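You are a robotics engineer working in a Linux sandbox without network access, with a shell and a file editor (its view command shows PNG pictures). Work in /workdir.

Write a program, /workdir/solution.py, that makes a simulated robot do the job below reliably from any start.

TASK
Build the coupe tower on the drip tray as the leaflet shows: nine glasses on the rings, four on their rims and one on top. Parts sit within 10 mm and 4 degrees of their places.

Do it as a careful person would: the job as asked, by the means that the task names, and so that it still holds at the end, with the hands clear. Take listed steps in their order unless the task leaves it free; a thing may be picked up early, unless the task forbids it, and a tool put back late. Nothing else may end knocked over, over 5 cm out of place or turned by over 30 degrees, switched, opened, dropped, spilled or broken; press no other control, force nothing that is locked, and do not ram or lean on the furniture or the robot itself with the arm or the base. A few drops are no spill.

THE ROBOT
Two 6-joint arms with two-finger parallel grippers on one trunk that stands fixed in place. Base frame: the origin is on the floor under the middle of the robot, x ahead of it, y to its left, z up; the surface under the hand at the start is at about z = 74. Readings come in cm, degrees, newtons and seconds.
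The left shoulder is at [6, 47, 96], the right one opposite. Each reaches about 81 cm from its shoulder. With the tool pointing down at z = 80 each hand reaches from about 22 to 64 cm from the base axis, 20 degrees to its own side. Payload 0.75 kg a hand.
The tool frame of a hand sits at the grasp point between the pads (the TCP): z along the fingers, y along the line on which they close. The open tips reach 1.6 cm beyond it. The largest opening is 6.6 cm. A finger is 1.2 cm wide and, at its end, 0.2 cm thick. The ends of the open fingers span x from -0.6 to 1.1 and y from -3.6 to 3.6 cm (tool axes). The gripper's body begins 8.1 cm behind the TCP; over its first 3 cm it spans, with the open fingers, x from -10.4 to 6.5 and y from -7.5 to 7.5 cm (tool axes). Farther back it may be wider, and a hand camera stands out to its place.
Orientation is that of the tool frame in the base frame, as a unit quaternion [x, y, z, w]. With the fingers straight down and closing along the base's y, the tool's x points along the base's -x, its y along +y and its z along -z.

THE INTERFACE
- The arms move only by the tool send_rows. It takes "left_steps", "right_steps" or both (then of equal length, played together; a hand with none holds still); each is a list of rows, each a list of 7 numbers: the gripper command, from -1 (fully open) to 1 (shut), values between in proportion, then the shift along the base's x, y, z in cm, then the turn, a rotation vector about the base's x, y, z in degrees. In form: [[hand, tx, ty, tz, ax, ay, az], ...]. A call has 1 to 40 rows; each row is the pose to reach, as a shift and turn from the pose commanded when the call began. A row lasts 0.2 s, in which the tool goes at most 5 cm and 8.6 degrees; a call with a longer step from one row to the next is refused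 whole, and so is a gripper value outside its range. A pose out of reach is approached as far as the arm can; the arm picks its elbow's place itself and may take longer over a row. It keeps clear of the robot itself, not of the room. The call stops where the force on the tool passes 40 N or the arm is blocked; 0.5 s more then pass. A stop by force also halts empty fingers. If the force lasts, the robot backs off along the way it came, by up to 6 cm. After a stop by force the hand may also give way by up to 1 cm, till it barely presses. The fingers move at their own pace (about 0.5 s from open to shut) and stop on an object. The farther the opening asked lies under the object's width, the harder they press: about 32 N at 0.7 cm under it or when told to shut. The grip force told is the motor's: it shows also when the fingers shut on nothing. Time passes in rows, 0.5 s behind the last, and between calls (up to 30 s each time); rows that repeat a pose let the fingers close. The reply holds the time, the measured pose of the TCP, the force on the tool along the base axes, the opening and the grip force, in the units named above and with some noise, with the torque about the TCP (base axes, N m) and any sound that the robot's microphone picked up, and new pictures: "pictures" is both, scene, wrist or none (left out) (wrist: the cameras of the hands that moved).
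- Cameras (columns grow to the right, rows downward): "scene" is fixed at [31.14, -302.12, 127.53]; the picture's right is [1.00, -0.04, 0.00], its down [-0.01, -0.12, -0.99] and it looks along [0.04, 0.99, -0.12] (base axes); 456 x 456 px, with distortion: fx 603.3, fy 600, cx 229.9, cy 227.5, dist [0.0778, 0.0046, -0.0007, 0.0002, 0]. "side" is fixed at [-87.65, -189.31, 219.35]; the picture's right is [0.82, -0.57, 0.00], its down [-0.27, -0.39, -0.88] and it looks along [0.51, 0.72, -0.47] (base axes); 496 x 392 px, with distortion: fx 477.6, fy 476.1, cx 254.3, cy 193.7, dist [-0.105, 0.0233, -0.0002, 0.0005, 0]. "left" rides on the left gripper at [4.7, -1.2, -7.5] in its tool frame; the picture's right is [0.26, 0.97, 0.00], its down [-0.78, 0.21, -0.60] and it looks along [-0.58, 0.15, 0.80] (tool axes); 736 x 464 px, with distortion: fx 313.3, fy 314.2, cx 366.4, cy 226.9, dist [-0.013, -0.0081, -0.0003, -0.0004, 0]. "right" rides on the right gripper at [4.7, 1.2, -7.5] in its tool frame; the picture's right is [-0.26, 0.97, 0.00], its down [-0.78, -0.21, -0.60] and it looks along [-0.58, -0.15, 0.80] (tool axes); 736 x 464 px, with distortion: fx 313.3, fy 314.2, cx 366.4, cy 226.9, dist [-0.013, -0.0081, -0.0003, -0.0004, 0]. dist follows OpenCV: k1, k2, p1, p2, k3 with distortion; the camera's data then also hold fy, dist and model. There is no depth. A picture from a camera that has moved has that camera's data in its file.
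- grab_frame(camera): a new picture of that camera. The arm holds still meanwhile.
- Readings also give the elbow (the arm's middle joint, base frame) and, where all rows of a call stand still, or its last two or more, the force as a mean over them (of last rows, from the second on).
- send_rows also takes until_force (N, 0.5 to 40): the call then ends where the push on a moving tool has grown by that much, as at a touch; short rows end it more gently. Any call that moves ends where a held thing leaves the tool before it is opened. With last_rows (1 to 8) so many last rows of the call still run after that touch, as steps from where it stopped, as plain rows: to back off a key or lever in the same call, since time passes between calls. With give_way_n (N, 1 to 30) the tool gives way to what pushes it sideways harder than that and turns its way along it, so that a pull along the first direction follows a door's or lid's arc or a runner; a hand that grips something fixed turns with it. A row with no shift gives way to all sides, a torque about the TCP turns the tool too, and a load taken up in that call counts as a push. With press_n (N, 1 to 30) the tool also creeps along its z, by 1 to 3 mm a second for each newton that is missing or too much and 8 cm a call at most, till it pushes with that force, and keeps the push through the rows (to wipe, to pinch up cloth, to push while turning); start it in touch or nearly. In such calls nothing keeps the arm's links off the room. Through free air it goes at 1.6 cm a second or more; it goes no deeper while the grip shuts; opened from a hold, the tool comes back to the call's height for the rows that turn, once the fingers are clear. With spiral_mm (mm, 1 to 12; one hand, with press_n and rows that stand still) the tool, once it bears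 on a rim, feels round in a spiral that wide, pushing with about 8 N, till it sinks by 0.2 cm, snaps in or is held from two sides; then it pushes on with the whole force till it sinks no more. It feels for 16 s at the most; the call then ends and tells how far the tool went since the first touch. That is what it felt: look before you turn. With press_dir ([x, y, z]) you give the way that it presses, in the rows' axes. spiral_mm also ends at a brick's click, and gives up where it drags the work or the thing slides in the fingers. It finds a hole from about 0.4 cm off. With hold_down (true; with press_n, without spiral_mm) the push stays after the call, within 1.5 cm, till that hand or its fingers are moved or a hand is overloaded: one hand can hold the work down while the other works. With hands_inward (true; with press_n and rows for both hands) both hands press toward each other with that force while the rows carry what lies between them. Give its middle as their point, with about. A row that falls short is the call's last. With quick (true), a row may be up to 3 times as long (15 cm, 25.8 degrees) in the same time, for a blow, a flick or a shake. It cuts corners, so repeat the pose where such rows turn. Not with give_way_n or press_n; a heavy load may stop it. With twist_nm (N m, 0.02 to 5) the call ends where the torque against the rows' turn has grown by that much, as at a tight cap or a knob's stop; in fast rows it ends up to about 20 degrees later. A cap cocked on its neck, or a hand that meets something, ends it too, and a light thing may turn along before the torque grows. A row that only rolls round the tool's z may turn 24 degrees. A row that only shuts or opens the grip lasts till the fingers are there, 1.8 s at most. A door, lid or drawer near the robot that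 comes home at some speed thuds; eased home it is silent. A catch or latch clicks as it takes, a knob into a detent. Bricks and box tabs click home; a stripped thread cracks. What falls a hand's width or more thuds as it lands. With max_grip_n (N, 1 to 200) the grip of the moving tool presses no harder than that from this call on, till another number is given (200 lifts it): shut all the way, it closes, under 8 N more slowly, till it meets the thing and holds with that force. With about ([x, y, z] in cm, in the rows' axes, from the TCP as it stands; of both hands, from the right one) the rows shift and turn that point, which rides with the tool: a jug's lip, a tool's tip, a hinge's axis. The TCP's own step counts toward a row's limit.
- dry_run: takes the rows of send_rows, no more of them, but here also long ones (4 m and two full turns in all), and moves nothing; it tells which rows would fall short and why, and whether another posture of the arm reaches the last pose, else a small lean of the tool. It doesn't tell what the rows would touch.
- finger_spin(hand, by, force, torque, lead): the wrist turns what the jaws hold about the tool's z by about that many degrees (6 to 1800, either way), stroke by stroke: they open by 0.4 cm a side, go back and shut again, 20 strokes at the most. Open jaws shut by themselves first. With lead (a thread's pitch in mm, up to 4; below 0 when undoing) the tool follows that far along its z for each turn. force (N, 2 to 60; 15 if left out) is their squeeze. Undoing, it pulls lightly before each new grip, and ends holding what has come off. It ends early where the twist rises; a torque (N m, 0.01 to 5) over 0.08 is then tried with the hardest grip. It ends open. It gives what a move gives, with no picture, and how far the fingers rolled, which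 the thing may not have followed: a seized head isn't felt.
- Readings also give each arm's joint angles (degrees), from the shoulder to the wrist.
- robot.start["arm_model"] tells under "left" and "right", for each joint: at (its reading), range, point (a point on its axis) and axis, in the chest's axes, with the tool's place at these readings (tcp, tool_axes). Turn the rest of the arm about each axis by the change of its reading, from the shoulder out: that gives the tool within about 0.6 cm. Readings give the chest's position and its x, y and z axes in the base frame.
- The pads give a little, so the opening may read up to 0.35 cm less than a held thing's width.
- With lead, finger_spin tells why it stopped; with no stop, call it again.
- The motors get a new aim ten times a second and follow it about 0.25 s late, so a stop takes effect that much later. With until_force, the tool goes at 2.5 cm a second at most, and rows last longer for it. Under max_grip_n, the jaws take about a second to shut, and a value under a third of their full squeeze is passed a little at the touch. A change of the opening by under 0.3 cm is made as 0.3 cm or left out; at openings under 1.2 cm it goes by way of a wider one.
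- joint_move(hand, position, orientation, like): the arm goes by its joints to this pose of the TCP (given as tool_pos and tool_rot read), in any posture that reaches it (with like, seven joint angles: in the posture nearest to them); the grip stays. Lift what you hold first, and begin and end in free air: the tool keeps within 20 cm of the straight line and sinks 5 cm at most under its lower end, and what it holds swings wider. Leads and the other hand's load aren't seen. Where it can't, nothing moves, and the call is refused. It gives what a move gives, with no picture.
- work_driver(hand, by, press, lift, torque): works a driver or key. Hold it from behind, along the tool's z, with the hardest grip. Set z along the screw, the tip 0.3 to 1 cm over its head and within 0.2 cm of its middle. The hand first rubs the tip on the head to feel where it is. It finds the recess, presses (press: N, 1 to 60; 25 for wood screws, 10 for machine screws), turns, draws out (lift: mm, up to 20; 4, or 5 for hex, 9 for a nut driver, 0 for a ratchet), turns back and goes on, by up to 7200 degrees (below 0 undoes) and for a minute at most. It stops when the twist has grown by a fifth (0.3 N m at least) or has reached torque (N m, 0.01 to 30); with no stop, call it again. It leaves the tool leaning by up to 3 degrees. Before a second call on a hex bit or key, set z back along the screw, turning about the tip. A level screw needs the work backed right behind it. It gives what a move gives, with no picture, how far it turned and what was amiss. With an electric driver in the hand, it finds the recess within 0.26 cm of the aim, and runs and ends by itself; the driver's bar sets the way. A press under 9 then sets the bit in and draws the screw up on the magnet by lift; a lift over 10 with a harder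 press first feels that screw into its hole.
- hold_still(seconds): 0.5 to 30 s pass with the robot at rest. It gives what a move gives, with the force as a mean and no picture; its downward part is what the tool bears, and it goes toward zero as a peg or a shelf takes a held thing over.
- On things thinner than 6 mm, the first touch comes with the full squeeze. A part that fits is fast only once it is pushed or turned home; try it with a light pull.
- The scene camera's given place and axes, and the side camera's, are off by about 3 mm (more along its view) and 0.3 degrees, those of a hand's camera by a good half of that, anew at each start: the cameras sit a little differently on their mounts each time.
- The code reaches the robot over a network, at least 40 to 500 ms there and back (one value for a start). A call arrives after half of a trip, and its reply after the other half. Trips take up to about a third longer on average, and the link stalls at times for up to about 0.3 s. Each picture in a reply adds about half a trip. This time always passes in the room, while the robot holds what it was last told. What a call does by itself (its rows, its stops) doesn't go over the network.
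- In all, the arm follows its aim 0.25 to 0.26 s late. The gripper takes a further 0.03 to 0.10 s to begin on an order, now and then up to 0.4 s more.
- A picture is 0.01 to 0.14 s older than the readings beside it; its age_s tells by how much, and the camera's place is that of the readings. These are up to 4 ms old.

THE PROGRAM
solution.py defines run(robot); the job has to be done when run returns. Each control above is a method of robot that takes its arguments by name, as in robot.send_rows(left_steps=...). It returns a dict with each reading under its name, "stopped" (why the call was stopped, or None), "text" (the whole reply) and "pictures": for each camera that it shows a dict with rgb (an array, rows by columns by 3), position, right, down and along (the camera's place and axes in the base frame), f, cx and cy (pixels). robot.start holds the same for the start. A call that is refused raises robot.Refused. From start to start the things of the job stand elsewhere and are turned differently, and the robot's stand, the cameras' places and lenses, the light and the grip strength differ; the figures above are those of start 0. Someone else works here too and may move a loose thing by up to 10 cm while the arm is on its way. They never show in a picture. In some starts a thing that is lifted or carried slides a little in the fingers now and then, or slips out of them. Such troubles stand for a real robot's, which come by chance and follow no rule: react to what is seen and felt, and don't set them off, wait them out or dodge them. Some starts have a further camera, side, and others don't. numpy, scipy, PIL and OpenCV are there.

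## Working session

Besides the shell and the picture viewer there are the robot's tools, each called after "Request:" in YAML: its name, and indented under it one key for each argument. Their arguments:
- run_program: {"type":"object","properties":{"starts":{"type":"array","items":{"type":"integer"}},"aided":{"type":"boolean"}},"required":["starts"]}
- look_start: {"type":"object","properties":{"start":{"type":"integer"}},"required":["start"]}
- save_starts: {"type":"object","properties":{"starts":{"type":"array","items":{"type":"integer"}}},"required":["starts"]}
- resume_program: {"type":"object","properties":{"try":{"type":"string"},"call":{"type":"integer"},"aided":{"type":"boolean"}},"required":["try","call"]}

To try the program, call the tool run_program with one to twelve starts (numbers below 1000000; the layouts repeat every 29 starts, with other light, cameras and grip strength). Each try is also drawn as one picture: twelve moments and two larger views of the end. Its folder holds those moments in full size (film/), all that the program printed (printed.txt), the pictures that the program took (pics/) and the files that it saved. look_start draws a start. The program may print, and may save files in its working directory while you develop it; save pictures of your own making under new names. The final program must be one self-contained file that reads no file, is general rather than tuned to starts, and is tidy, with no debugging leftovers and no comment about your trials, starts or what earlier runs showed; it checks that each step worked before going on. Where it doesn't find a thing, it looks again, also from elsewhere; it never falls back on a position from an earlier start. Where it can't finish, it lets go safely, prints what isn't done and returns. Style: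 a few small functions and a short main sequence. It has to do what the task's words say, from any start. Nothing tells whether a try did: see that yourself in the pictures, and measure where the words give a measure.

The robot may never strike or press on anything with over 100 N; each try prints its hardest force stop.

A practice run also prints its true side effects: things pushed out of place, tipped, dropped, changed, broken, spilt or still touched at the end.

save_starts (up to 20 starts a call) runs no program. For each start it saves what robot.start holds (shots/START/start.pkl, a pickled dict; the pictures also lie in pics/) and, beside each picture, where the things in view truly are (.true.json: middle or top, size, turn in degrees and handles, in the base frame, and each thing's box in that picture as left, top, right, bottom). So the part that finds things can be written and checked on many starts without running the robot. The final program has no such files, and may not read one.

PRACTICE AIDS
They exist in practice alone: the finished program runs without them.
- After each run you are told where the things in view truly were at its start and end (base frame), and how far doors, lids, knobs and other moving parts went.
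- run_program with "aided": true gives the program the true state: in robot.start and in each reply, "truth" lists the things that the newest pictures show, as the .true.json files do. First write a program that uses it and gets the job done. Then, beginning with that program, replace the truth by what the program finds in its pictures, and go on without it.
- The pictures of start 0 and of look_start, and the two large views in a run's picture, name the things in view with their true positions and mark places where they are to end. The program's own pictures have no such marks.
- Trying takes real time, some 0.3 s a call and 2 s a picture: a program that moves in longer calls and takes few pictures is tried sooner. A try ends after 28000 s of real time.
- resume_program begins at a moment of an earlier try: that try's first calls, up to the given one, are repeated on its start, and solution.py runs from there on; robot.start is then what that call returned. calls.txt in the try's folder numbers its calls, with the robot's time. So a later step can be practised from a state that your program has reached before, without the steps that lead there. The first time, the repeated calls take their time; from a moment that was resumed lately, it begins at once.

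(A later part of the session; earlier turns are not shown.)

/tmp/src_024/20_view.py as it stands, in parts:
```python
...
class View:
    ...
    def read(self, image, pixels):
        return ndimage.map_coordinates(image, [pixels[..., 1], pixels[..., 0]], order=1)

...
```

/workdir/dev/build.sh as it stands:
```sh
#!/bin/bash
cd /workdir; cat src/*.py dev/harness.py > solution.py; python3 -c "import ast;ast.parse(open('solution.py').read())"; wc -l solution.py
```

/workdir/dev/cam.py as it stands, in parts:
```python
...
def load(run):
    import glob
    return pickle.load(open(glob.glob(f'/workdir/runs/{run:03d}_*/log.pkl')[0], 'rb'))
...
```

Request:
run_program:
  starts: [1013,1014,1015,1016,1017,1018,1019,1020,1021]

```text
start 1013: the program ran to its end; ended at 740 s after 534 calls; force stops 0; side effects: none; picture: runs/025_start1013/film.png
truly, at the start (base frame, cm): coupe middle [24.0, 14.9, 78.4], turned 92.0 degrees; coupe middle [33.4, 15.4, 78.4], turned 90.0 degrees; coupe middle [59.6, 40.0, 78.4], turned 120.0 degrees; coupe middle [25.1, 25.7, 78.4], turned 62.0 degrees; coupe middle [38.4, 25.3, 78.4], turned 96.0 degrees; coupe middle [54.0, 27.5, 78.4], turned -34.0 degrees; coupe middle [37.6, 37.6, 78.4], turned -60.0 degrees; coupe middle [25.5, -21.5, 78.4], turned 80.0 degrees; coupe middle [37.2, -20.9, 78.4], turned 92.0 degrees; coupe middle [48.2, -22.4, 78.4], turned 79.0 degrees; coupe middle [22.9, -33.6, 78.4], turned 88.0 degrees; coupe middle [37.4, -31.1, 78.4], turned -163.0 degrees; coupe middle [60.5, -39.7, 78.4], turned -57.0 degrees; coupe middle [39.8, -43.2, 78.4], turned 24.0 degrees; drip tray middle [38.5, -3.0, 74.8], turned -90.0 degrees; tower leaflet middle [64.7, -2.7, 87.3], turned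 -91.0 degrees
truly, at the end (base frame, cm): coupe middle [46.4, 5.0, 78.9], turned 22.0 degrees; coupe middle [38.6, -2.9, 78.9], turned 53.0 degrees; coupe middle [34.7, 1.0, 87.8], turned 141.0 degrees; coupe middle [30.5, -2.9, 78.9], turned 2.0 degrees; coupe middle [38.5, 4.8, 78.9], turned 78.0 degrees; coupe middle [30.6, 4.7, 78.9], turned 25.0 degrees; coupe middle [42.5, 1.1, 87.8], turned -131.0 degrees; coupe middle [46.2, -10.6, 78.9], turned 116.0 degrees; coupe middle [46.4, -2.9, 78.9], turned 144.0 degrees; coupe middle [38.4, -10.7, 78.9], turned 91.0 degrees; coupe middle [42.4, -7.0, 87.8], turned 160.0 degrees; coupe middle [30.4, -11.2, 78.9], turned -125.0 degrees; coupe middle [34.5, -7.0, 87.8], turned -107.0 degrees; coupe middle [38.4, -2.9, 96.7], turned 129.0 degrees; absinthe glass middle [36.2, -57.5, 79.0], turned 90.0 degrees; absinthe glass middle [26.7, -57.5, 79.0], turned 90.0 degrees
The tower stands.

start 1014: the program ran to its end; ended at 775 s after 561 calls; force stops 0; side effects: none; picture: runs/025_start1014/film.png
truly, at the start (base frame, cm): coupe middle [29.6, 22.7, 78.4], turned 98.0 degrees; coupe middle [40.7, 20.8, 78.4], turned 99.0 degrees; coupe middle [50.9, 20.9, 78.4], turned 78.0 degrees; coupe middle [34.4, 35.5, 78.4], turned -55.0 degrees; coupe middle [49.3, 32.0, 78.4], turned 85.0 degrees; coupe middle [60.8, 39.7, 78.4], turned -80.0 degrees; coupe middle [48.6, 42.3, 78.4], turned -162.0 degrees; coupe middle [27.9, -16.6, 78.4], turned 86.0 degrees; coupe middle [38.2, -17.5, 78.4], turned -5.0 degrees; coupe middle [51.2, -16.9, 78.4], turned 94.0 degrees; coupe middle [34.6, -27.0, 78.4], turned 87.0 degrees; coupe middle [45.1, -27.6, 78.4], turned 95.0 degrees; coupe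 middle [68.2, -27.7, 78.4], turned -12.0 degrees; coupe middle [36.1, -41.4, 78.4], turned 113.0 degrees; drip tray middle [43.5, 2.0, 74.8], turned -90.0 degrees
truly, at the end (base frame, cm): coupe middle [43.6, 10.0, 78.9], turned 86.0 degrees; coupe middle [51.5, 2.4, 78.9], turned 27.0 degrees; coupe middle [51.6, 10.3, 78.9], turned 38.0 degrees; coupe middle [47.7, 6.2, 87.8], turned -133.0 degrees; coupe middle [35.7, 10.0, 78.9], turned 47.0 degrees; coupe middle [39.6, 6.1, 87.8], turned -13.0 degrees; coupe middle [43.4, 1.8, 96.7], turned 104.0 degrees; coupe middle [51.3, -5.7, 78.9], turned 138.0 degrees; coupe middle [43.4, -5.9, 78.9], turned 13.0 degrees; coupe middle [43.7, 2.1, 78.9], turned 159.0 degrees; coupe middle [35.8, -5.5, 78.9], turned 101.0 degrees; coupe middle [47.5, -2.0, 87.8], turned 180.0 degrees; coupe middle [35.6, 2.3, 78.9], turned -57.0 degrees; coupe middle [39.4, -1.8, 87.8], turned -166.0 degrees; absinthe glass middle [41.2, -52.5, 79.0], turned 90.0 degrees; absinthe glass middle [31.7, -52.5, 79.0], turned 90.0 degrees
The tower stands.

start 1015: the program ran to its end; ended at 649 s after 533 calls; force stops 0; side effects: none; picture: runs/025_start1015/film.png
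truly, at the start (base frame, cm): coupe middle [35.5, 26.5, 78.4], turned 90.0 degrees; coupe middle [45.0, 25.4, 78.4], turned 84.0 degrees; coupe middle [55.6, 26.4, 78.4], turned 80.0 degrees; coupe middle [40.9, 36.3, 78.4], turned 82.0 degrees; coupe middle [45.1, 47.1, 78.4], turned 94.0 degrees; coupe middle [74.5, 38.7, 78.4], turned 0.0 degrees; coupe middle [63.7, 41.9, 78.4], turned 64.0 degrees; coupe middle [35.8, -11.9, 78.4], turned 97.0 degrees; coupe middle [69.2, -19.8, 78.4], turned -7.0 degrees; coupe middle [57.2, -11.7, 78.4], turned 81.0 degrees; coupe middle [34.6, -23.8, 78.4], turned 72.0 degrees; coupe middle [58.8, -21.8, 78.4], turned 101.0 degrees; coupe middle [62.8, -34.2, 78.4], turned 46.0 degrees; coupe middle [48.6, -23.6, 78.4], turned 93.0 degrees; drip tray middle [48.5, 7.0, 74.8], turned -90.0 degrees
truly, at the end (base frame, cm): coupe middle [48.6, 14.9, 78.9], turned 65.0 degrees; coupe middle [56.5, 7.1, 78.9], turned 13.0 degrees; coupe middle [56.5, 15.1, 78.9], turned 43.0 degrees; coupe middle [44.6, 11.0, 87.8], turned 47.0 degrees; coupe middle [48.2, 7.0, 96.7], turned -40.0 degrees; coupe middle [52.5, 10.9, 87.8], turned -5.0 degrees; coupe middle [40.6, 14.8, 78.9], turned 121.0 degrees; coupe middle [48.4, -1.1, 78.9], turned 147.0 degrees; coupe middle [48.4, 6.9, 78.9], turned 18.0 degrees; coupe middle [56.4, -0.9, 78.9], turned 135.0 degrees; coupe middle [44.7, 3.0, 87.8], turned 161.0 degrees; coupe middle [40.6, 6.9, 78.9], turned 156.0 degrees; coupe middle [40.7, -0.9, 78.9], turned 22.0 degrees; coupe middle [52.5, 3.1, 87.8], turned -152.0 degrees; absinthe glass middle [36.7, -47.5, 79.0], turned 90.0 degrees; absinthe glass middle [46.2, -47.5, 79.0], turned 90.0 degrees
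The tower stands.

start 1016: the program ran to its end; ended at 675 s after 578 calls; force stops 0; side effects: none; picture: runs/025_start1016/film.png
truly, at the start (base frame, cm): coupe middle [29.9, 20.2, 78.4], turned 92.0 degrees; coupe middle [39.9, 20.8, 78.4], turned 92.0 degrees; coupe middle [51.4, 20.8, 78.4], turned 93.0 degrees; coupe middle [32.8, 34.5, 78.4], turned 86.0 degrees; coupe middle [47.5, 30.9, 78.4], turned 92.0 degrees; coupe middle [62.9, 27.2, 78.4], turned 20.0 degrees; coupe middle [49.9, 42.8, 78.4], turned 76.0 degrees; coupe middle [27.8, -16.7, 78.4], turned 89.0 degrees; coupe middle [37.3, -17.2, 78.4], turned 83.0 degrees; coupe middle [49.5, -17.7, 78.4], turned 90.0 degrees; coupe middle [29.1, -28.3, 78.4], turned 98.0 degrees; coupe middle [49.2, -28.3, 78.4], turned 94.0 degrees; coupe middle [38.7, -28.4, 78.4], turned -1.0 degrees; coupe middle [37.5, -38.8, 78.4], turned -104.0 degrees; drip tray middle [43.5, 2.0, 74.8], turned -90.0 degrees
truly, at the end (base frame, cm): coupe middle [51.4, 10.0, 78.9], turned 60.0 degrees; coupe middle [35.7, 9.9, 78.9], turned 61.0 degrees; coupe middle [43.6, 9.8, 78.9], turned 70.0 degrees; coupe middle [39.5, 5.8, 87.8], turned 34.0 degrees; coupe middle [47.4, 6.1, 87.8], turned 12.0 degrees; coupe middle [51.4, 1.9, 78.9], turned 38.0 degrees; coupe middle [43.5, 1.9, 96.7], turned -44.0 degrees; coupe middle [51.5, -5.9, 78.9], turned 131.0 degrees; coupe middle [43.2, 2.1, 78.9], turned 124.0 degrees; coupe middle [43.4, -6.0, 78.9], turned 109.0 degrees; coupe middle [47.3, -2.1, 87.8], turned 153.0 degrees; coupe middle [35.4, 2.1, 78.9], turned 143.0 degrees; coupe middle [35.5, -5.8, 78.9], turned 20.0 degrees; coupe middle [39.5, -2.0, 87.8], turned -44.0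 degrees; absinthe glass middle [41.2, -52.5, 79.0], turned 90.0 degrees; absinthe glass middle [31.7, -52.5, 79.0], turned 90.0 degrees
Trying again: a coupe is not where it was.
The tower stands.

start 1017: the program ran to its end; ended at 896 s after 615 calls; force stops 0; side effects: none; picture: runs/025_start1017/film.png
truly, at the start (base frame, cm): coupe middle [24.4, 15.6, 78.4], turned 97.0 degrees; coupe middle [36.5, 16.3, 78.4], turned 85.0 degrees; coupe middle [46.4, 15.6, 78.4], turned 90.0 degrees; coupe middle [31.5, 26.3, 78.4], turned 79.0 degrees; coupe middle [41.3, 25.7, 78.4], turned 90.0 degrees; coupe middle [52.7, 34.8, 78.4], turned 92.0 degrees; coupe middle [39.3, 36.5, 78.4], turned 10.0 degrees; coupe middle [27.4, -23.8, 78.4], turned 85.0 degrees; coupe middle [40.3, -46.6, 78.4], turned -111.0 degrees; coupe middle [43.6, -21.3, 78.4], turned 93.0 degrees; coupe middle [28.2, -33.3, 78.4], turned -179.0 degrees; coupe middle [37.8, -34.0, 78.4], turned 94.0 degrees; coupe middle [69.0, -28.8, 78.4], turned -19.0 degrees; coupe middle [26.1, -48.1, 78.4], turned 17.0 degrees; drip tray middle [38.5, -3.0, 74.8], turned -90.0 degrees; tower leaflet middle [67.2, 3.5, 87.3], turned -76.0 degrees
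truly, at the end (base frame, cm): coupe middle [38.6, -3.0, 78.9], turned 10.0 degrees; coupe middle [38.7, 4.6, 78.9], turned 73.0 degrees; coupe middle [46.4, 5.2, 78.9], turned 58.0 degrees; coupe middle [30.8, 4.8, 78.9], turned 62.0 degrees; coupe middle [30.8, -3.0, 78.9], turned 45.0 degrees; coupe middle [42.6, 1.0, 87.8], turned 87.0 degrees; coupe middle [34.9, 0.8, 87.8], turned -51.0 degrees; coupe middle [38.4, -10.8, 78.9], turned 103.0 degrees; coupe middle [34.6, -7.1, 87.8], turned -50.0 degrees; coupe middle [46.3, -11.0, 78.9], turned 121.0 degrees; coupe middle [30.5, -11.0, 78.9], turned -158.0 degrees; coupe middle [42.7, -6.9, 87.8], turned 154.0 degrees; coupe middle [46.5, -2.9, 78.9], turned -60.0 degrees; coupe middle [38.5, -3.1, 96.7], turned 137.0 degrees; absinthe glass middle [36.2, -57.5, 79.0], turned 90.0 degrees; absinthe glass middle [26.7, -57.5, 79.0], turned 90.0 degrees
Trying again: a coupe is not where it was.
The tower stands.

start 1018: the program ran to its end; ended at 805 s after 594 calls; force stops 1, the hardest at 40 N; side effects: none; picture: runs/025_start1018/film.png
truly, at the start (base frame, cm): coupe middle [24.6, 19.8, 78.4], turned 74.0 degrees; coupe middle [35.8, 20.5, 78.4], turned 69.0 degrees; coupe middle [47.8, 17.0, 78.4], turned 89.0 degrees; coupe middle [46.0, 38.8, 78.4], turned 3.0 degrees; coupe middle [48.1, 26.9, 78.4], turned 80.0 degrees; coupe middle [60.4, 31.6, 78.4], turned 78.0 degrees; coupe middle [32.3, 34.0, 78.4], turned 117.0 degrees; coupe middle [25.2, -21.8, 78.4], turned 72.0 degrees; coupe middle [35.3, -22.5, 78.4], turned 92.0 degrees; coupe middle [46.1, -26.1, 78.4], turned -70.0 degrees; coupe middle [30.7, -31.7, 78.4], turned 90.0 degrees; coupe middle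 [40.9, -41.8, 78.4], turned 6.0 degrees; coupe middle [65.3, -34.5, 78.4], turned 116.0 degrees; coupe middle [29.7, -45.1, 78.4], turned 45.0 degrees; drip tray middle [38.5, -3.0, 74.8], turned -90.0 degrees; tower leaflet middle [65.8, -2.6, 87.3], turned -97.0 degrees
truly, at the end (base frame, cm): coupe middle [46.4, 5.1, 78.9], turned -12.0 degrees; coupe middle [38.5, -3.0, 78.9], turned 22.0 degrees; coupe middle [43.1, 9.0, 77.5], turned -29.0 degrees; coupe middle [46.0, 38.8, 78.4], turned 3.0 degrees; coupe middle [48.1, 26.9, 78.4], turned 80.0 degrees; coupe middle [60.7, 31.6, 78.4], turned 85.0 degrees; coupe middle [32.3, 34.0, 78.4], turned 117.0 degrees; coupe middle [46.3, -2.9, 78.9], turned 138.0 degrees; coupe middle [46.4, -11.0, 78.9], turned 110.0 degrees; coupe middle [46.1, -26.1, 78.4], turned -70.0 degrees; coupe middle [30.7, -31.7, 78.4], turned 90.0 degrees; coupe middle [40.9, -41.8, 78.4], turned 6.0 degrees; coupe middle [65.3, -34.5, 78.4], turned 116.0 degrees; coupe middle [29.7, -45.1, 78.4], turned 45.0 degrees; absinthe glass middle [36.2, -57.5, 79.0], turned 90.0 degrees; absinthe glass middle [26.7, -57.5, 79.0], turned 90.0 degrees
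Trying again: the left arm stopped: stopped in row 7 (left hand): the held thing left the tool; the commanded pose is now the measured one.
Trying again: the left arm stopped: stopped in row 7 (left hand): the force on the tool passed its limit at 40 N (the readings are from after the stop); the commanded pose is now the measured one.
Trying again: a coupe is not where it was.
Not done: no coupe can be brought to the next place. 4 of 14 coupes are in the tower.

start 1019: the program ran to its end; ended at 668 s after 531 calls; force stops 0; side effects: none; picture: runs/025_start1019/film.png
truly, at the start (base frame, cm): coupe middle [28.0, 20.8, 78.4], turned 95.0 degrees; coupe middle [37.7, 20.6, 78.4], turned 84.0 degrees; coupe middle [50.4, 20.9, 78.4], turned 102.0 degrees; coupe middle [29.9, 30.8, 78.4], turned 88.0 degrees; coupe middle [45.2, 31.0, 78.4], turned -92.0 degrees; coupe middle [61.5, 31.6, 78.4], turned 77.0 degrees; coupe middle [35.4, 45.6, 78.4], turned -104.0 degrees; coupe middle [31.1, -17.6, 78.4], turned 89.0 degrees; coupe middle [40.6, -16.7, 78.4], turned 92.0 degrees; coupe middle [51.1, -16.2, 78.4], turned 94.0 degrees; coupe middle [32.8, -28.5, 78.4], turned 73.0 degrees; coupe middle [61.5, -36.7, 78.4], turned 6.0 degrees; coupe middle [57.4, -26.3, 78.4], turned 97.0 degrees; coupe middle [45.2, -40.9, 78.4], turned -142.0 degrees; drip tray middle [43.5, 2.0, 74.8], turned -90.0 degrees; tower leaflet middle [69.6, 4.0, 87.3], turned -88.0 degrees
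truly, at the end (base frame, cm): coupe middle [51.3, 9.9, 78.9], turned 69.0 degrees; coupe middle [51.3, 1.8, 78.9], turned 11.0 degrees; coupe middle [43.5, 9.9, 78.9], turned 80.0 degrees; coupe middle [47.6, 5.9, 87.8], turned 19.0 degrees; coupe middle [39.6, 6.0, 87.8], turned -142.0 degrees; coupe middle [35.6, 9.7, 78.9], turned 167.0 degrees; coupe middle [43.5, 1.8, 96.7], turned 159.0 degrees; coupe middle [43.5, -6.0, 78.9], turned 97.0 degrees; coupe middle [43.7, 1.9, 78.9], turned 149.0 degrees; coupe middle [51.4, -5.9, 78.9], turned 133.0 degrees; coupe middle [35.5, -5.8, 78.9], turned 87.0 degrees; coupe middle [47.4, -2.0, 87.8], turned -14.0 degrees; coupe middle [35.7, 2.1, 78.9], turned 81.0 degrees; coupe middle [39.6, -2.0, 87.8], turned -68.0 degrees; absinthe glass middle [31.7, -52.5, 79.0], turned 90.0 degrees; absinthe glass middle [41.2, -52.5, 79.0], turned 90.0 degrees
The tower stands.

start 1020: the program ran to its end; ended at 678 s after 532 calls; force stops 0; side effects: none; picture: runs/025_start1020/film.png
truly, at the start (base frame, cm): coupe middle [23.5, 20.6, 78.4], turned 89.0 degrees; coupe middle [34.2, 21.1, 78.4], turned 98.0 degrees; coupe middle [45.5, 21.6, 78.4], turned 87.0 degrees; coupe middle [26.7, 31.5, 78.4], turned 99.0 degrees; coupe middle [67.1, 30.5, 78.4], turned 3.0 degrees; coupe middle [51.7, 32.1, 78.4], turned 84.0 degrees; coupe middle [40.6, 32.1, 78.4], turned -121.0 degrees; coupe middle [23.5, -19.0, 78.4], turned 86.0 degrees; coupe middle [37.7, -16.6, 78.4], turned 89.0 degrees; coupe middle [44.0, -28.2, 78.4], turned -73.0 degrees; coupe middle [32.8, -30.7, 78.4], turned -180.0 degrees; coupe middle [32.7, -42.8, 78.4], turned -4.0 degrees; coupe middle [48.4, -16.2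, 78.4], turned 1.0 degrees; coupe middle [55.6, -28.9, 78.4], turned 180.0 degrees; drip tray middle [38.5, 2.0, 74.8], turned -90.0 degrees
truly, at the end (base frame, cm): coupe middle [46.4, 10.0, 78.9], turned 30.0 degrees; coupe middle [38.7, 9.8, 78.9], turned 72.0 degrees; coupe middle [30.7, 9.9, 78.9], turned 54.0 degrees; coupe middle [42.6, 6.0, 87.8], turned 42.0 degrees; coupe middle [46.5, 2.2, 78.9], turned 56.0 degrees; coupe middle [38.6, 2.0, 96.7], turned 36.0 degrees; coupe middle [34.5, 6.2, 87.8], turned -168.0 degrees; coupe middle [38.4, -6.0, 78.9], turned 142.0 degrees; coupe middle [38.6, 2.1, 78.9], turned 121.0 degrees; coupe middle [30.8, 2.1, 78.9], turned -38.0 degrees; coupe middle [42.3, -2.1, 87.8], turned -127.0 degrees; coupe middle [34.5, -2.0, 87.8], turned 52.0 degrees; coupe middle [46.4, -6.1, 78.9], turned 18.0 degrees; coupe middle [30.5, -5.8, 78.9], turned 99.0 degrees; absinthe glass middle [36.2, -52.5, 79.0], turned 90.0 degrees; absinthe glass middle [26.7, -52.5, 79.0], turned 90.0 degrees
The tower stands.

start 1021: the program ran to its end; ended at 1512 s after 1200 calls; force stops 0; side effects: coupe on the floor; picture: runs/025_start1021/film.png
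truly, at the start (base frame, cm): coupe middle [34.9, 28.0, 78.4], turned 99.0 degrees; coupe middle [56.8, 45.7, 78.4], turned 159.0 degrees; coupe middle [57.2, 25.0, 78.4], turned 90.0 degrees; coupe middle [45.6, 25.6, 78.4], turned 85.0 degrees; coupe middle [57.6, 35.1, 78.4], turned 90.0 degrees; coupe middle [77.0, 38.8, 78.4], turned -5.0 degrees; coupe middle [38.8, 45.6, 78.4], turned -87.0 degrees; coupe middle [37.0, -10.9, 78.4], turned 90.0 degrees; coupe middle [51.7, -11.7, 78.4], turned 89.0 degrees; coupe middle [54.6, -31.5, 78.4], turned -99.0 degrees; coupe middle [39.7, -20.0, 78.4], turned 180.0 degrees; coupe middle [51.3, -21.7, 78.4], turned 90.0 degrees; coupe middle [72.2, -26.9, 78.4], turned -152.0 degrees; coupe middle [34.7, -38.0, 78.4], turned 73.0 degrees; drip tray middle [48.5, 7.0, 74.8], turned -90.0 degrees; tower leaflet middle [75.2, 8.1, 87.3], turned -94.0 degrees
truly, at the end (base frame, cm): coupe middle [48.5, 14.9, 78.9], turned 77.0 degrees; coupe middle [52.3, 11.0, 87.8], turned 100.0 degrees; coupe middle [56.4, 7.1, 78.9], turned 26.0 degrees; coupe middle [56.3, 14.9, 78.9], turned 36.0 degrees; coupe middle [37.4, 62.4, 3.3], turned 91.0 degrees; coupe middle [44.6, 11.0, 87.8], turned -110.0 degrees; coupe middle [40.7, 14.7, 78.9], turned 159.0 degrees; coupe middle [48.6, 7.1, 78.9], turned 137.0 degrees; coupe middle [48.7, -0.9, 78.9], turned 122.0 degrees; coupe middle [52.5, 3.0, 87.8], turned 30.0 degrees; coupe middle [40.7, 6.7, 78.9], turned -97.0 degrees; coupe middle [40.7, -1.0, 78.9], turned 130.0 degrees; coupe middle [56.3, -0.8, 78.9], turned -159.0 degrees; coupe middle [44.7, 3.0, 87.8], turned -175.0 degrees; absinthe glass middle [36.7, -47.5, 79.0], turned 90.0 degrees; absinthe glass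 middle [46.2, -47.5, 79.0], turned 90.0 degrees
Trying again: the left arm stopped: stopped in row 17 (left hand): the held thing left the tool; the commanded pose is now the measured one.
Trying again: the right arm stopped: stopped in row 6 (right hand): the held thing left the tool; the commanded pose is now the measured one.
Not done: no coupe can be brought to the next place. 13 of 14 coupes are in the tower.
```

```bash
cd /workdir; for s in 1018 1021; do grep -n -i "stop\|left the" runs/025_start$s/calls.txt | head; done; sed -n 1,5p runs/025_start1018/calls.txt; ls runs/025_start1018/film runs/025_start1021/film; dev/build.sh
```

```text
1 0.9 s joint_move
2 1.9 s send_rows
3 4.3 s send_rows
4 5.2 s joint_move
5 6.3 s send_rows
runs/025_start1018/film:
00_0s.png
01_36s.png
02_61s.png
03_99s.png
04_140s.png
05_198s.png
06_249s.png
07_348s.png
08_488s.png
09_639s.png
10_711s.png
11_805s.png

runs/025_start1021/film:
00_0s.png
01_48s.png
02_97s.png
03_153s.png
04_235s.png
05_362s.png
06_499s.png
07_652s.png
08_808s.png
09_1010s.png
10_1244s.png
11_1512s.png
1155 solution.py
```

View /workdir/runs/025_start1018/film.png

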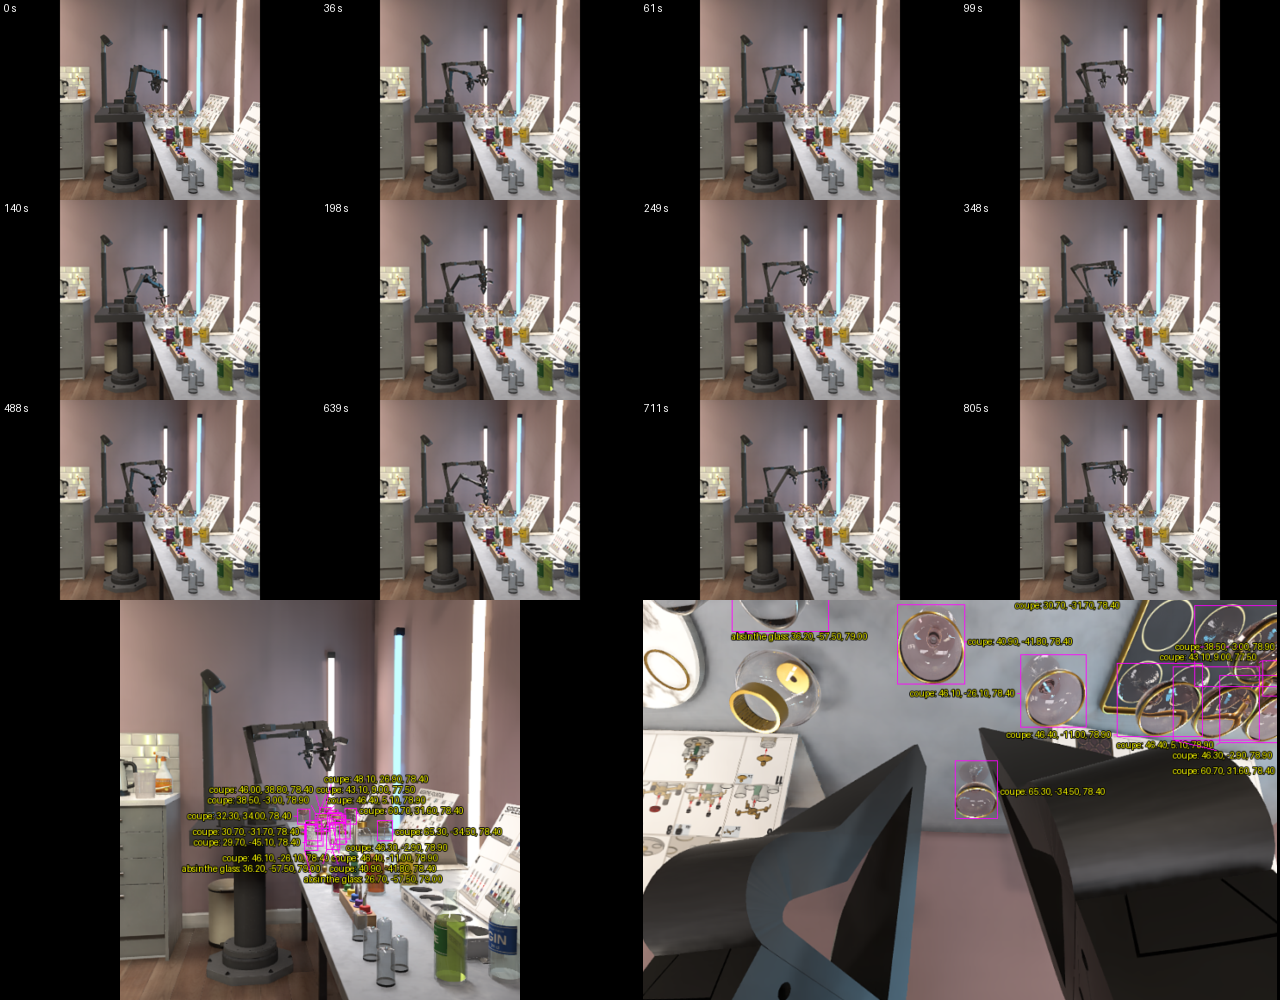

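Request:
run_program:
  starts: [1018,1021]
  aided: true

```text
start 1018: the program ran to its end; ended at 696 s after 532 calls; force stops 0; side effects: none; picture: runs/026_start1018/film.png
truly, at the start (base frame, cm): coupe middle [24.6, 19.8, 78.4], turned 74.0 degrees; coupe middle [35.8, 20.5, 78.4], turned 69.0 degrees; coupe middle [47.8, 17.0, 78.4], turned 89.0 degrees; coupe middle [46.0, 38.8, 78.4], turned 3.0 degrees; coupe middle [48.1, 26.9, 78.4], turned 80.0 degrees; coupe middle [60.4, 31.6, 78.4], turned 78.0 degrees; coupe middle [32.3, 34.0, 78.4], turned 117.0 degrees; coupe middle [25.2, -21.8, 78.4], turned 72.0 degrees; coupe middle [35.3, -22.5, 78.4], turned 92.0 degrees; coupe middle [46.1, -26.1, 78.4], turned -70.0 degrees; coupe middle [30.7, -31.7, 78.4], turned 90.0 degrees; coupe middle [40.9, -41.8, 78.4], turned 6.0 degrees; coupe middle [65.3, -34.5, 78.4], turned 116.0 degrees; coupe middle [29.7, -45.1, 78.4], turned 45.0 degrees; drip tray middle [38.5, -3.0, 74.8], turned -90.0 degrees; tower leaflet middle [65.8, -2.6, 87.3], turned -97.0 degrees
truly, at the end (base frame, cm): coupe middle [38.7, -3.0, 78.9], turned -15.0 degrees; coupe middle [38.4, 5.0, 78.9], turned 55.0 degrees; coupe middle [46.2, 5.1, 78.9], turned 60.0 degrees; coupe middle [34.6, 1.0, 87.8], turned -45.0 degrees; coupe middle [30.5, 4.9, 78.9], turned 68.0 degrees; coupe middle [30.6, -3.1, 78.9], turned 124.0 degrees; coupe middle [42.5, 0.9, 87.8], turned 41.0 degrees; coupe middle [46.4, -2.9, 78.9], turned 137.0 degrees; coupe middle [46.4, -10.8, 78.9], turned 103.0 degrees; coupe middle [38.5, -10.9, 78.9], turned -50.0 degrees; coupe middle [30.5, -10.9, 78.9], turned 112.0 degrees; coupe middle [34.5, -6.9, 87.8],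 turned 54.0 degrees; coupe middle [42.5, -7.0, 87.8], turned 18.0 degrees; coupe middle [38.5, -2.9, 96.7], turned 141.0 degrees; absinthe glass middle [36.2, -57.5, 79.0], turned 90.0 degrees; absinthe glass middle [26.7, -57.5, 79.0], turned 90.0 degrees
survey 12 views 14 spare
slid 195 [-0.06 -0.23  0.25]
The tower stands.
SCORE 14 worst 0.4 tilt 0 tray [38.5, -3.0, 74.8]

start 1021: the program ran to its end; ended at 757 s after 588 calls; force stops 0; side effects: none; picture: runs/026_start1021/film.png
truly, at the start (base frame, cm): coupe middle [34.9, 28.0, 78.4], turned 99.0 degrees; coupe middle [56.8, 45.7, 78.4], turned 159.0 degrees; coupe middle [57.2, 25.0, 78.4], turned 90.0 degrees; coupe middle [45.6, 25.6, 78.4], turned 85.0 degrees; coupe middle [57.6, 35.1, 78.4], turned 90.0 degrees; coupe middle [77.0, 38.8, 78.4], turned -5.0 degrees; coupe middle [38.8, 45.6, 78.4], turned -87.0 degrees; coupe middle [37.0, -10.9, 78.4], turned 90.0 degrees; coupe middle [51.7, -11.7, 78.4], turned 89.0 degrees; coupe middle [54.6, -31.5, 78.4], turned -99.0 degrees; coupe middle [39.7, -20.0, 78.4], turned 180.0 degrees; coupe middle [51.3, -21.7, 78.4], turned 90.0 degrees; coupe middle [72.2, -26.9, 78.4], turned -152.0 degrees; coupe middle [34.7, -38.0, 78.4], turned 73.0 degrees; drip tray middle [48.5, 7.0, 74.8], turned -90.0 degrees; tower leaflet middle [75.2, 8.1, 87.3], turned -94.0 degrees
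truly, at the end (base frame, cm): coupe middle [48.4, 14.8, 78.9], turned 77.0 degrees; coupe middle [44.5, 11.0, 87.8], turned 131.0 degrees; coupe middle [56.7, 6.9, 78.9], turned 27.0 degrees; coupe middle [56.4, 14.9, 78.9], turned 41.0 degrees; coupe middle [40.6, 14.9, 78.9], turned 78.0 degrees; coupe middle [48.9, 6.8, 96.7], turned -144.0 degrees; coupe middle [52.3, 10.7, 87.8], turned -177.0 degrees; coupe middle [48.6, 6.9, 78.9], turned 134.0 degrees; coupe middle [48.5, -0.9, 78.9], turned 120.0 degrees; coupe middle [52.4, 3.0, 87.8], turned 27.0 degrees; coupe middle [40.9, 7.1, 78.9], turned -111.0 degrees; coupe middle [40.6, -0.5, 78.9], turned 133.0 degrees; coupe middle [56.2, -0.9, 78.9], turned -162.0 degrees; coupe middle [44.6, 3.3, 87.8], turned -165.0 degrees; absinthe glass middle [36.7, -47.5, 79.0], turned 90.0 degrees; absinthe glass middle [46.2, -47.5, 79.0], turned 90.0 degrees
survey 12 views 14 spare
slid 96 [-0.   -0.16  0.34]
slid 289 [ 0.14 -0.51 -0.04]
slid 357 [0.33 0.01 0.06]
fetches left [76.5 40.4 83. ] [ -0.   0. -47.] lean -51 cost 18 call 500
survey 12 views 1 spare
The tower stands.
SCORE 14 worst 0.51 tilt 0 tray [48.5, 7.0, 74.8]
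```

```bash
cd /workdir/dev; cat ../runs/025_start1018/pics/$(ls ../runs/025_start1018/pics | grep json | sed -n 40p); cat > t36.py <<'E'
import sys,glob,json,os,numpy as np
np.set_printoptions(precision=1,suppress=True)
d=glob.glob(f'/workdir/runs/{int(sys.argv[1]):03d}_start{sys.argv[2]}')[0]; a,b=int(sys.argv[3]),int(sys.argv[4])
F=sorted(glob.glob(d+'/pics/*.json'),key=lambda f:int(os.path.basename(f).split('_')[0]))
F=[f for f in F if not os.path.basename(f).startswith('000')]
calls=[l.split() for l in open(d+'/calls.txt') if 'grab_frame' in l]
for f,c in zip(F,calls):
    if not a<=int(c[0])<=b: continue
    j=json.load(open(f)); left='left' in os.path.basename(f); s=1 if left else -1
    M=np.column_stack([[.26*s,.97,0],[-.78,.21*s,-.6],[-.58,.15*s,.8]]); R=np.column_stack([j['right'],j['down'],j['along']])@np.linalg.inv(M)
    print(c[0],c[1],os.path.basename(f)[:-5],np.array(j['position'])-R@[4.7,-1.2*s,-7.5],'z',(R[:,2]*10).round())
E
python3 t36.py 25 1018 85 135
```

```text
{"position": [18.37, -13.86, 98.67], "right": [0.0694, 0.9784, -0.1947], "down": [0.7727, 0.0708, 0.6308], "along": [0.631, -0.1943, -0.7511], "f": 313.3, "cx": 366.4, "cy": 226.9, "fy": 314.2, "dist": [-0.013, -0.0081, -0.0003, -0.0004, 0], "model": "radial", "age_s": 0.047}86 123.3 105_right [ 23.7 -17.   86.7] z [  1.  -2. -10.]
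88 124.9 108_right [ 23.7 -17.4  85. ] z [  1.  -2. -10.]
91 127.5 111_right [ 23.9 -17.9  82.8] z [  0.  -2. -10.]
94 131.0 114_right [ 23.8 -18.3  84.1] z [  0.  -2. -10.]
96 133.3 117_right [ 23.9 -17.8  94.8] z [  0.  -2. -10.]
98 140.4 120_right [41.8 -3.  86. ] z [  2.  -0. -10.]
100 142.2 122_right [42.2 -2.4 84.3] z [  2.  -0. -10.]
102 143.6 124_right [42.5 -1.9 83.6] z [  2.  -0. -10.]
104 144.9 126_right [42.4 -1.9 83.4] z [  2.  -0. -10.]
110 153.0 133_right [ 30.2 -10.6 100.7] z [  1.   2. -10.]
112 156.1 136_right [43.1 -5.2 97.8] z [  1.   1. -10.]
117 165.7 142_left [43.8 13.  92.2] z [  2.   2. -10.]
119 167.4 144_left [44.3 13.6 87.6] z [  2.   2. -10.]
121 169.4 146_left [44.6 13.9 85.5] z [  2.   2. -10.]
124 172.1 149_left [45.2 14.3 83.5] z [  2.   2. -10.]
127 175.5 153_left [45.  14.4 84.4] z [  2.   2. -10.]
```

```bash
cd /workdir/dev; python3 t36.py 25 1018 127 600 | awk '{k=$3; sub(/.*_/,"",k); print}' | awk '$0 ~ / (7[0-9]|8[0-9]|9[0-4])\.[0-9 ]*\] z/' | cut -c1-70 | head -80; echo; python3 t36.py 25 1018 127 600 | wc -l
```

```text
127 175.5 153_left [45.  14.4 84.4] z [  2.   2. -10.]
297 396.4 337_left [24.  14.  91.9] z [  0.   2. -10.]
299 398.2 339_left [24.3 15.  87.4] z [  0.   2. -10.]
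301 399.8 341_left [24.3 15.6 85.6] z [  0.   2. -10.]
304 402.4 344_left [24.3 15.9 83.4] z [  0.   2. -10.]
307 405.8 347_left [24.3 16.1 84.9] z [  0.   2. -10.]
311 415.2 352_left [42.   4.1 86.5] z [  2.   1. -10.]
313 416.8 354_left [42.7  3.7 85.4] z [  3.   1. -10.]
315 418.4 356_left [42.8  3.6 84.5] z [  3.   1. -10.]
317 419.7 358_left [42.9  3.4 84. ] z [  2.   1. -10.]
328 436.1 369_right [ 31.2 -17.9  91.5] z [  2.  -2. -10.]
330 437.9 372_right [ 32.1 -18.8  86.8] z [  2.  -2. -10.]
332 439.5 374_right [ 32.2 -19.1  84.9] z [  2.  -2. -10.]
335 442.1 377_right [ 32.6 -19.4  82.9] z [  2.  -1. -10.]
338 445.5 380_right [ 32.5 -19.8  84.3] z [  2.  -2. -10.]
340 447.9 382_right [ 32.5 -19.2  94.9] z [  1.  -2. -10.]
342 452.1 384_right [42.2 -9.6 86.1] z [  2.  -1. -10.]
344 453.9 386_right [42.7 -9.2 84.5] z [  2.  -1. -10.]
346 455.5 388_right [43.  -8.9 83.9] z [  2.  -1. -10.]
348 456.9 390_right [43.  -8.8 83.4] z [  2.  -1. -10.]
361 476.1 404_left [31.9 15.7 92.2] z [  2.   2. -10.]
363 477.9 406_left [32.7 16.6 87.4] z [  2.   2. -10.]
365 479.4 408_left [33.1 16.9 85.7] z [  2.   2. -10.]
368 482.1 411_left [33.3 17.4 83.5] z [  2.   2. -10.]
371 485.5 414_left [33.4 17.3 85.3] z [  2.   2. -10.]
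375 492.3 419_left [33.8 -2.7 86.4] z [  3.   0. -10.]
377 493.8 421_left [34.5 -3.2 85.2] z [  3.   0. -10.]
379 495.4 423_left [34.6 -3.4 84.5] z [  3.   0. -10.]
381 496.8 425_left [34.6 -3.5 84. ] z [  3.   0. -10.]
392 517.3 437_left [55.3 34.8 90.8] z [  2.  -3. -10.]
394 518.8 439_left [56.2 33.7 87.1] z [  2.  -2. -10.]
396 520.4 441_left [56.5 33.1 85.6] z [ 2. -3. -9.]
399 523.0 444_left [56.8 32.7 83.5] z [ 2. -3. -9.]
402 526.4 447_left [56.7 32.6 84.7] z [  2.  -2. -10.]
406 535.0 451_left [34.6  2.1 89.9] z [ 4. -1. -9.]
411 547.3 457_left [56.7 32.2 86.3] z [ 2. -2. -9.]
413 550.5 459_left [56.4 32.4 84.7] z [  3.  -0. -10.]
415 551.9 461_left [56.9 32.2 84.3] z [  3.  -0. -10.]
417 553.5 463_left [56.9 32.1 83.7] z [  3.  -0. -10.]
463 622.0 511_left [47.3 11.2 92.4] z [  0.  -2. -10.]
465 623.7 513_left [47.3 10.3 87.8] z [  0.  -2. -10.]
467 625.3 515_left [47.4  9.6 86. ] z [  0.  -2. -10.]
470 627.9 518_left [47.5  9.  84. ] z [  0.  -2. -10.]
473 630.8 521_left [47.4  9.1 84.1] z [  0.  -2. -10.]
475 632.1 523_left [45.8  8.2 84.8] z [  0.  -2. -10.]
477 633.5 525_left [45.3  8.5 85.1] z [  0.  -2. -10.]
479 635.1 527_left [45.7  8.2 84.5] z [  1.  -3. -10.]
481 636.5 529_left [45.9  8.2 83.8] z [  0.  -3. -10.]
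494 662.5 543_left [34.4  7.9 84.4] z [ 7.  1. -7.]

191
```

```bash
cd /workdir/dev; cat > t37.py <<'E'
import sys,glob,cv2,numpy as np
d=glob.glob(f'/workdir/runs/{int(sys.argv[1]):03d}_start{sys.argv[2]}')[0]; ims=[]
for n in sys.argv[3:]:
    f=glob.glob(d+f'/pics/{int(n):03d}_*.png')[0]; im=cv2.resize(cv2.imread(f)[:300,60:676],(462,225),interpolation=cv2.INTER_AREA); cv2.putText(im,n,(5,20),0,.6,(0,255,0),2); ims.append(im)
while len(ims)%3: ims.append(ims[0]*0)
cv2.imwrite('/tmp/sheet.png',np.vstack([np.hstack(ims[i:i+3]) for i in range(0,len(ims),3)]))
E
python3 t36.py 25 1018 127 165 | cut -c1-60; python3 t36.py 25 1018 481 505 | cut -c1-60; python3 t37.py 25 1018 149 153 $(ls ../runs/025_start1018/pics | grep png | cut -d_ -f1 | awk '$1>153 && $1<175' | sed -n '1p;3p;4p;5p') 451 511 521 529 535 543
```

```text
127 175.5 153_left [45.  14.4 84.4] z [  2.   2. -10.]
136 190.2 163_left [42.4  7.  97.5] z [  1.  -0. -10.]
138 191.9 165_left [40.7  1.8 99.8] z [  2.  -2. -10.]
140 194.4 167_left [45.1  8.1 98.3] z [  1.  -1. -10.]
142 198.6 170_left [42.8  4.7 98.3] z [  1.  -1. -10.]
145 204.2 173_left [ 25.7  22.9 104. ] z [  0.   0. -10.]
147 206.3 175_left [ 41.3  22.2 104.1] z [  0.  -0. -10.]
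149 208.2 177_left [ 53.   26.9 104.8] z [  1.  -0. -10.]
151 210.1 180_left [ 50.3  39.2 104. ] z [  0.   0. -10.]
153 211.9 182_left [ 36.1  37.4 104.3] z [  0.   0. -10.]
155 213.8 184_left [ 22.4  37.4 104.5] z [  0.   0. -10.]
158 217.6 187_right [ 26.7 -28.9 103.7] z [ -0.   0. -10.]
160 219.6 189_right [ 43.  -27.3 103.6] z [  0.   0. -10.]
162 221.5 192_right [ 54.7 -30.7 104.2] z [  1.   1. -10.]
164 223.4 194_right [ 53.8 -43.2 102.9] z [  0.   0. -10.]
481 636.5 529_left [45.9  8.2 83.8] z [  0.  -3. -10.]
487 647.3 536_left [42.9  7.  98.7] z [  1.  -1. -10.]
489 649.2 538_left [ 39.4  -3.8 100.3] z [ 2. -3. -9.]
494 662.5 543_left [34.4  7.9 84.4] z [ 7.  1. -7.]
501 677.3 551_left [36.3  6.  97.7] z [  0.   0. -10.]
503 678.9 553_left [35.6 -0.4 98.6] z [  1.  -1. -10.]
505 681.5 555_left [38.1  7.2 97.5] z [  0.  -0. -10.]Traceback (most recent call last):
  File "/workdir/dev/t37.py", line 4, in <module>
    f=glob.glob(d+f'/pics/{int(n):03d}_*.png')[0]; im=cv2.resize(cv2.imread(f)[:300,60:676],(462,225),interpolation=cv2.INTER_AREA); cv2.putText(im,n,(5,20),0,.6,(0,255,0),2); ims.append(im)
      ~~~~~~~~~~~~~~~~~~~~~~~~~~~~~~~~~~~~~~~~^^^
IndexError: list index out of range
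```

View /tmp/sheet.png

```text
The path /tmp/sheet.png does not exist. Please provide a valid path.
```

```bash
cd /workdir/dev; python3 t37.py 25 1018 149 153 163 167 175 451 511 521 529 536 538 543
```

```text
(no output)
```

View /tmp/sheet.png

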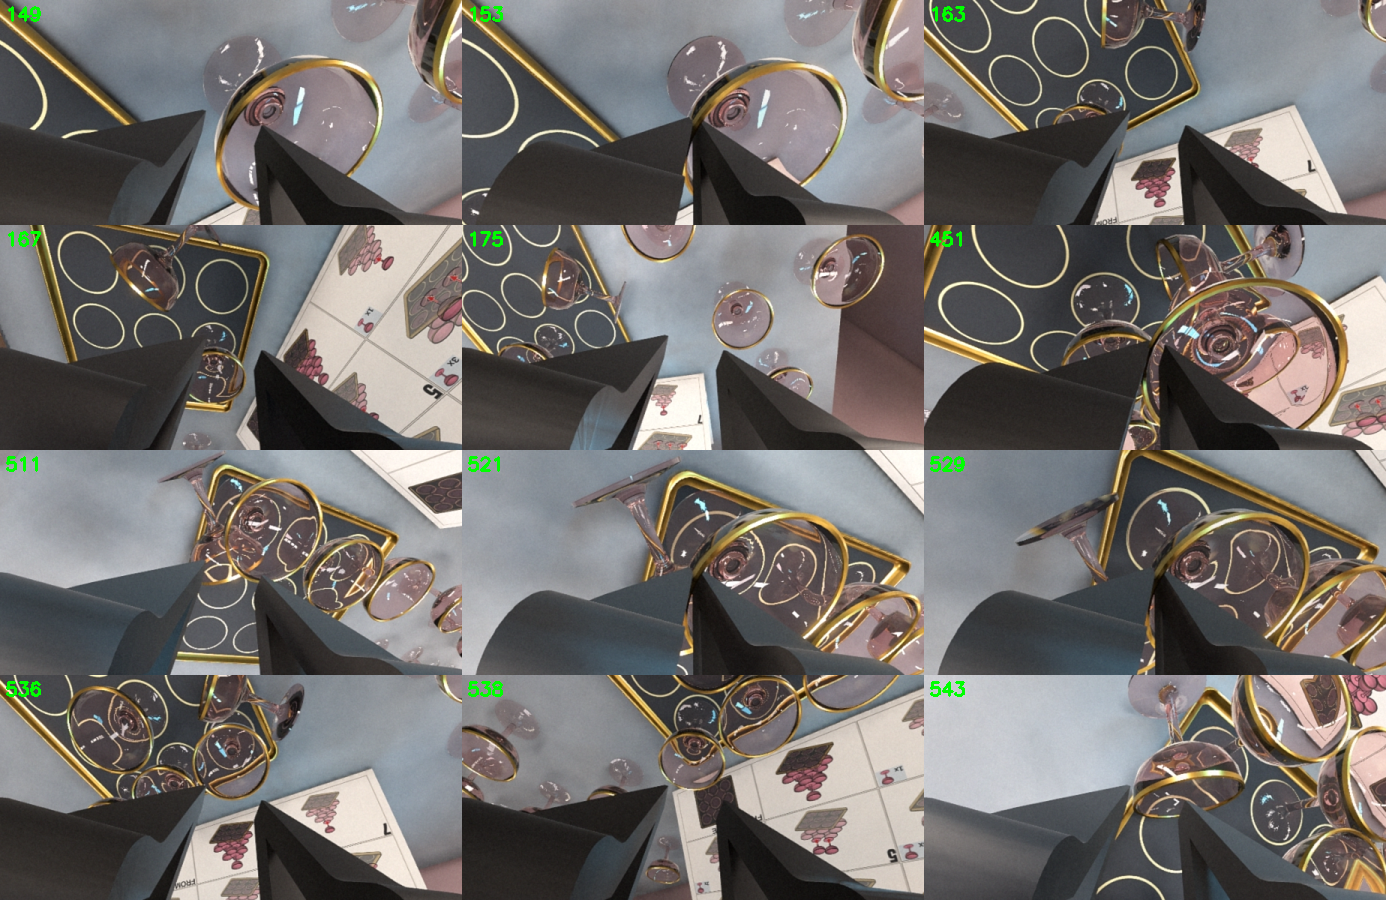

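```bash
cd /workdir/dev; python3 t36.py 25 1021 1 1300 > /tmp/tr.txt; python3 - <<'E'
import re
R=[l.split() for l in open('/tmp/tr.txt')]
Z=[float(re.findall(r'[-\d.]+',l.split('[')[1])[2]) for l in open('/tmp/tr.txt')]
L=open('/tmp/tr.txt').read().split('\n')
for i in range(1,len(R)-1):
    if int(R[i][0])-int(R[i-1][0])>=7 and Z[i-1]>84 and int(R[i][0])>80 and int(R[i][0])-int(R[i-1][0])>6: print(L[i-3][:48],'|',L[i-1][:48],'|',L[i][:48])
E
```

```text
316 401.7 357_left [55.6 32.4 83.5] z [  1.   2. | 321 407.0 363_left [55.9 32.2 95.2] z [  1.   2. | 330 422.9 372_left [38.9 16.6 97.8] z [ -0.   0.
594 746.2 647_right [ 51.5 -28.5  84.4] z [-0. - | 600 751.7 653_right [ 51.4 -29.6  84.2] z [-1. - | 609 766.6 663_right [ 42.7  -5.5 108.7] z [ 2.  
800 1009.9 859_left [69.1 41.5 88.1] z [ 6. -5.  | 804 1013.2 863_left [73.3 37.3 84.3] z [ 6. -5.  | 821 1045.7 880_left [ 41.7  13.1 106.8] z [  0. 
```

```bash
cd /workdir/dev; awk '$1>=309 && $1<=352' /tmp/tr.txt | cut -c1-70; python3 t37.py 25 1021 360 363 372 $(awk '$1>=331 && $1<=360 {split($3,a,"_"); print a[1]}' /tmp/tr.txt | sed -n '4,9p')
```

```text
309 396.0 350_left [54.3 30.9 91.9] z [  1.   2. -10.]
311 397.7 352_left [55.  31.9 87.3] z [  1.   2. -10.]
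313 399.2 354_left [55.1 32.  85.4] z [  1.   2. -10.]
316 401.7 357_left [55.6 32.4 83.5] z [  1.   2. -10.]
319 404.6 361_left [55.4 32.6 84.9] z [  1.   2. -10.]
321 407.0 363_left [55.9 32.2 95.2] z [  1.   2. -10.]
330 422.9 372_left [38.9 16.6 97.8] z [ -0.   0. -10.]
332 424.9 375_left [51.4 16.8 98.9] z [  1.  -1. -10.]
334 428.2 377_left [40.2 17.9 97.4] z [ -0.   0. -10.]
336 432.3 379_left [38.6 14.  98.6] z [ -0.   0. -10.]
339 436.7 382_left [ 36.8  31.8 104.3] z [ -0.   0. -10.]
341 438.8 384_left [ 52.8  31.  104. ] z [ -0.   0. -10.]
343 440.4 386_left [ 59.5  35.2 105.4] z [  2.  -0. -10.]
345 442.2 388_left [ 58.6  47.1 103.6] z [  1.   0. -10.]
347 443.9 390_left [ 48.7  45.8 104.5] z [ -0.   0. -10.]
349 445.7 392_left [ 35.   45.6 104.5] z [ -0.   0. -10.]
352 449.4 396_right [ 36.3 -18.7 103.4] z [ -1.   1. -10.]Traceback (most recent call last):
  File "/workdir/dev/t37.py", line 4, in <module>
    f=glob.glob(d+f'/pics/{int(n):03d}_*.png')[0]; im=cv2.resize(cv2.imread(f)[:300,60:676],(462,225),interpolation=cv2.INTER_AREA); cv2.putText(im,n,(5,20),0,.6,(0,255,0),2); ims.append(im)
      ~~~~~~~~~~~~~~~~~~~~~~~~~~~~~~~~~~~~~~~~^^^
IndexError: list index out of range
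```

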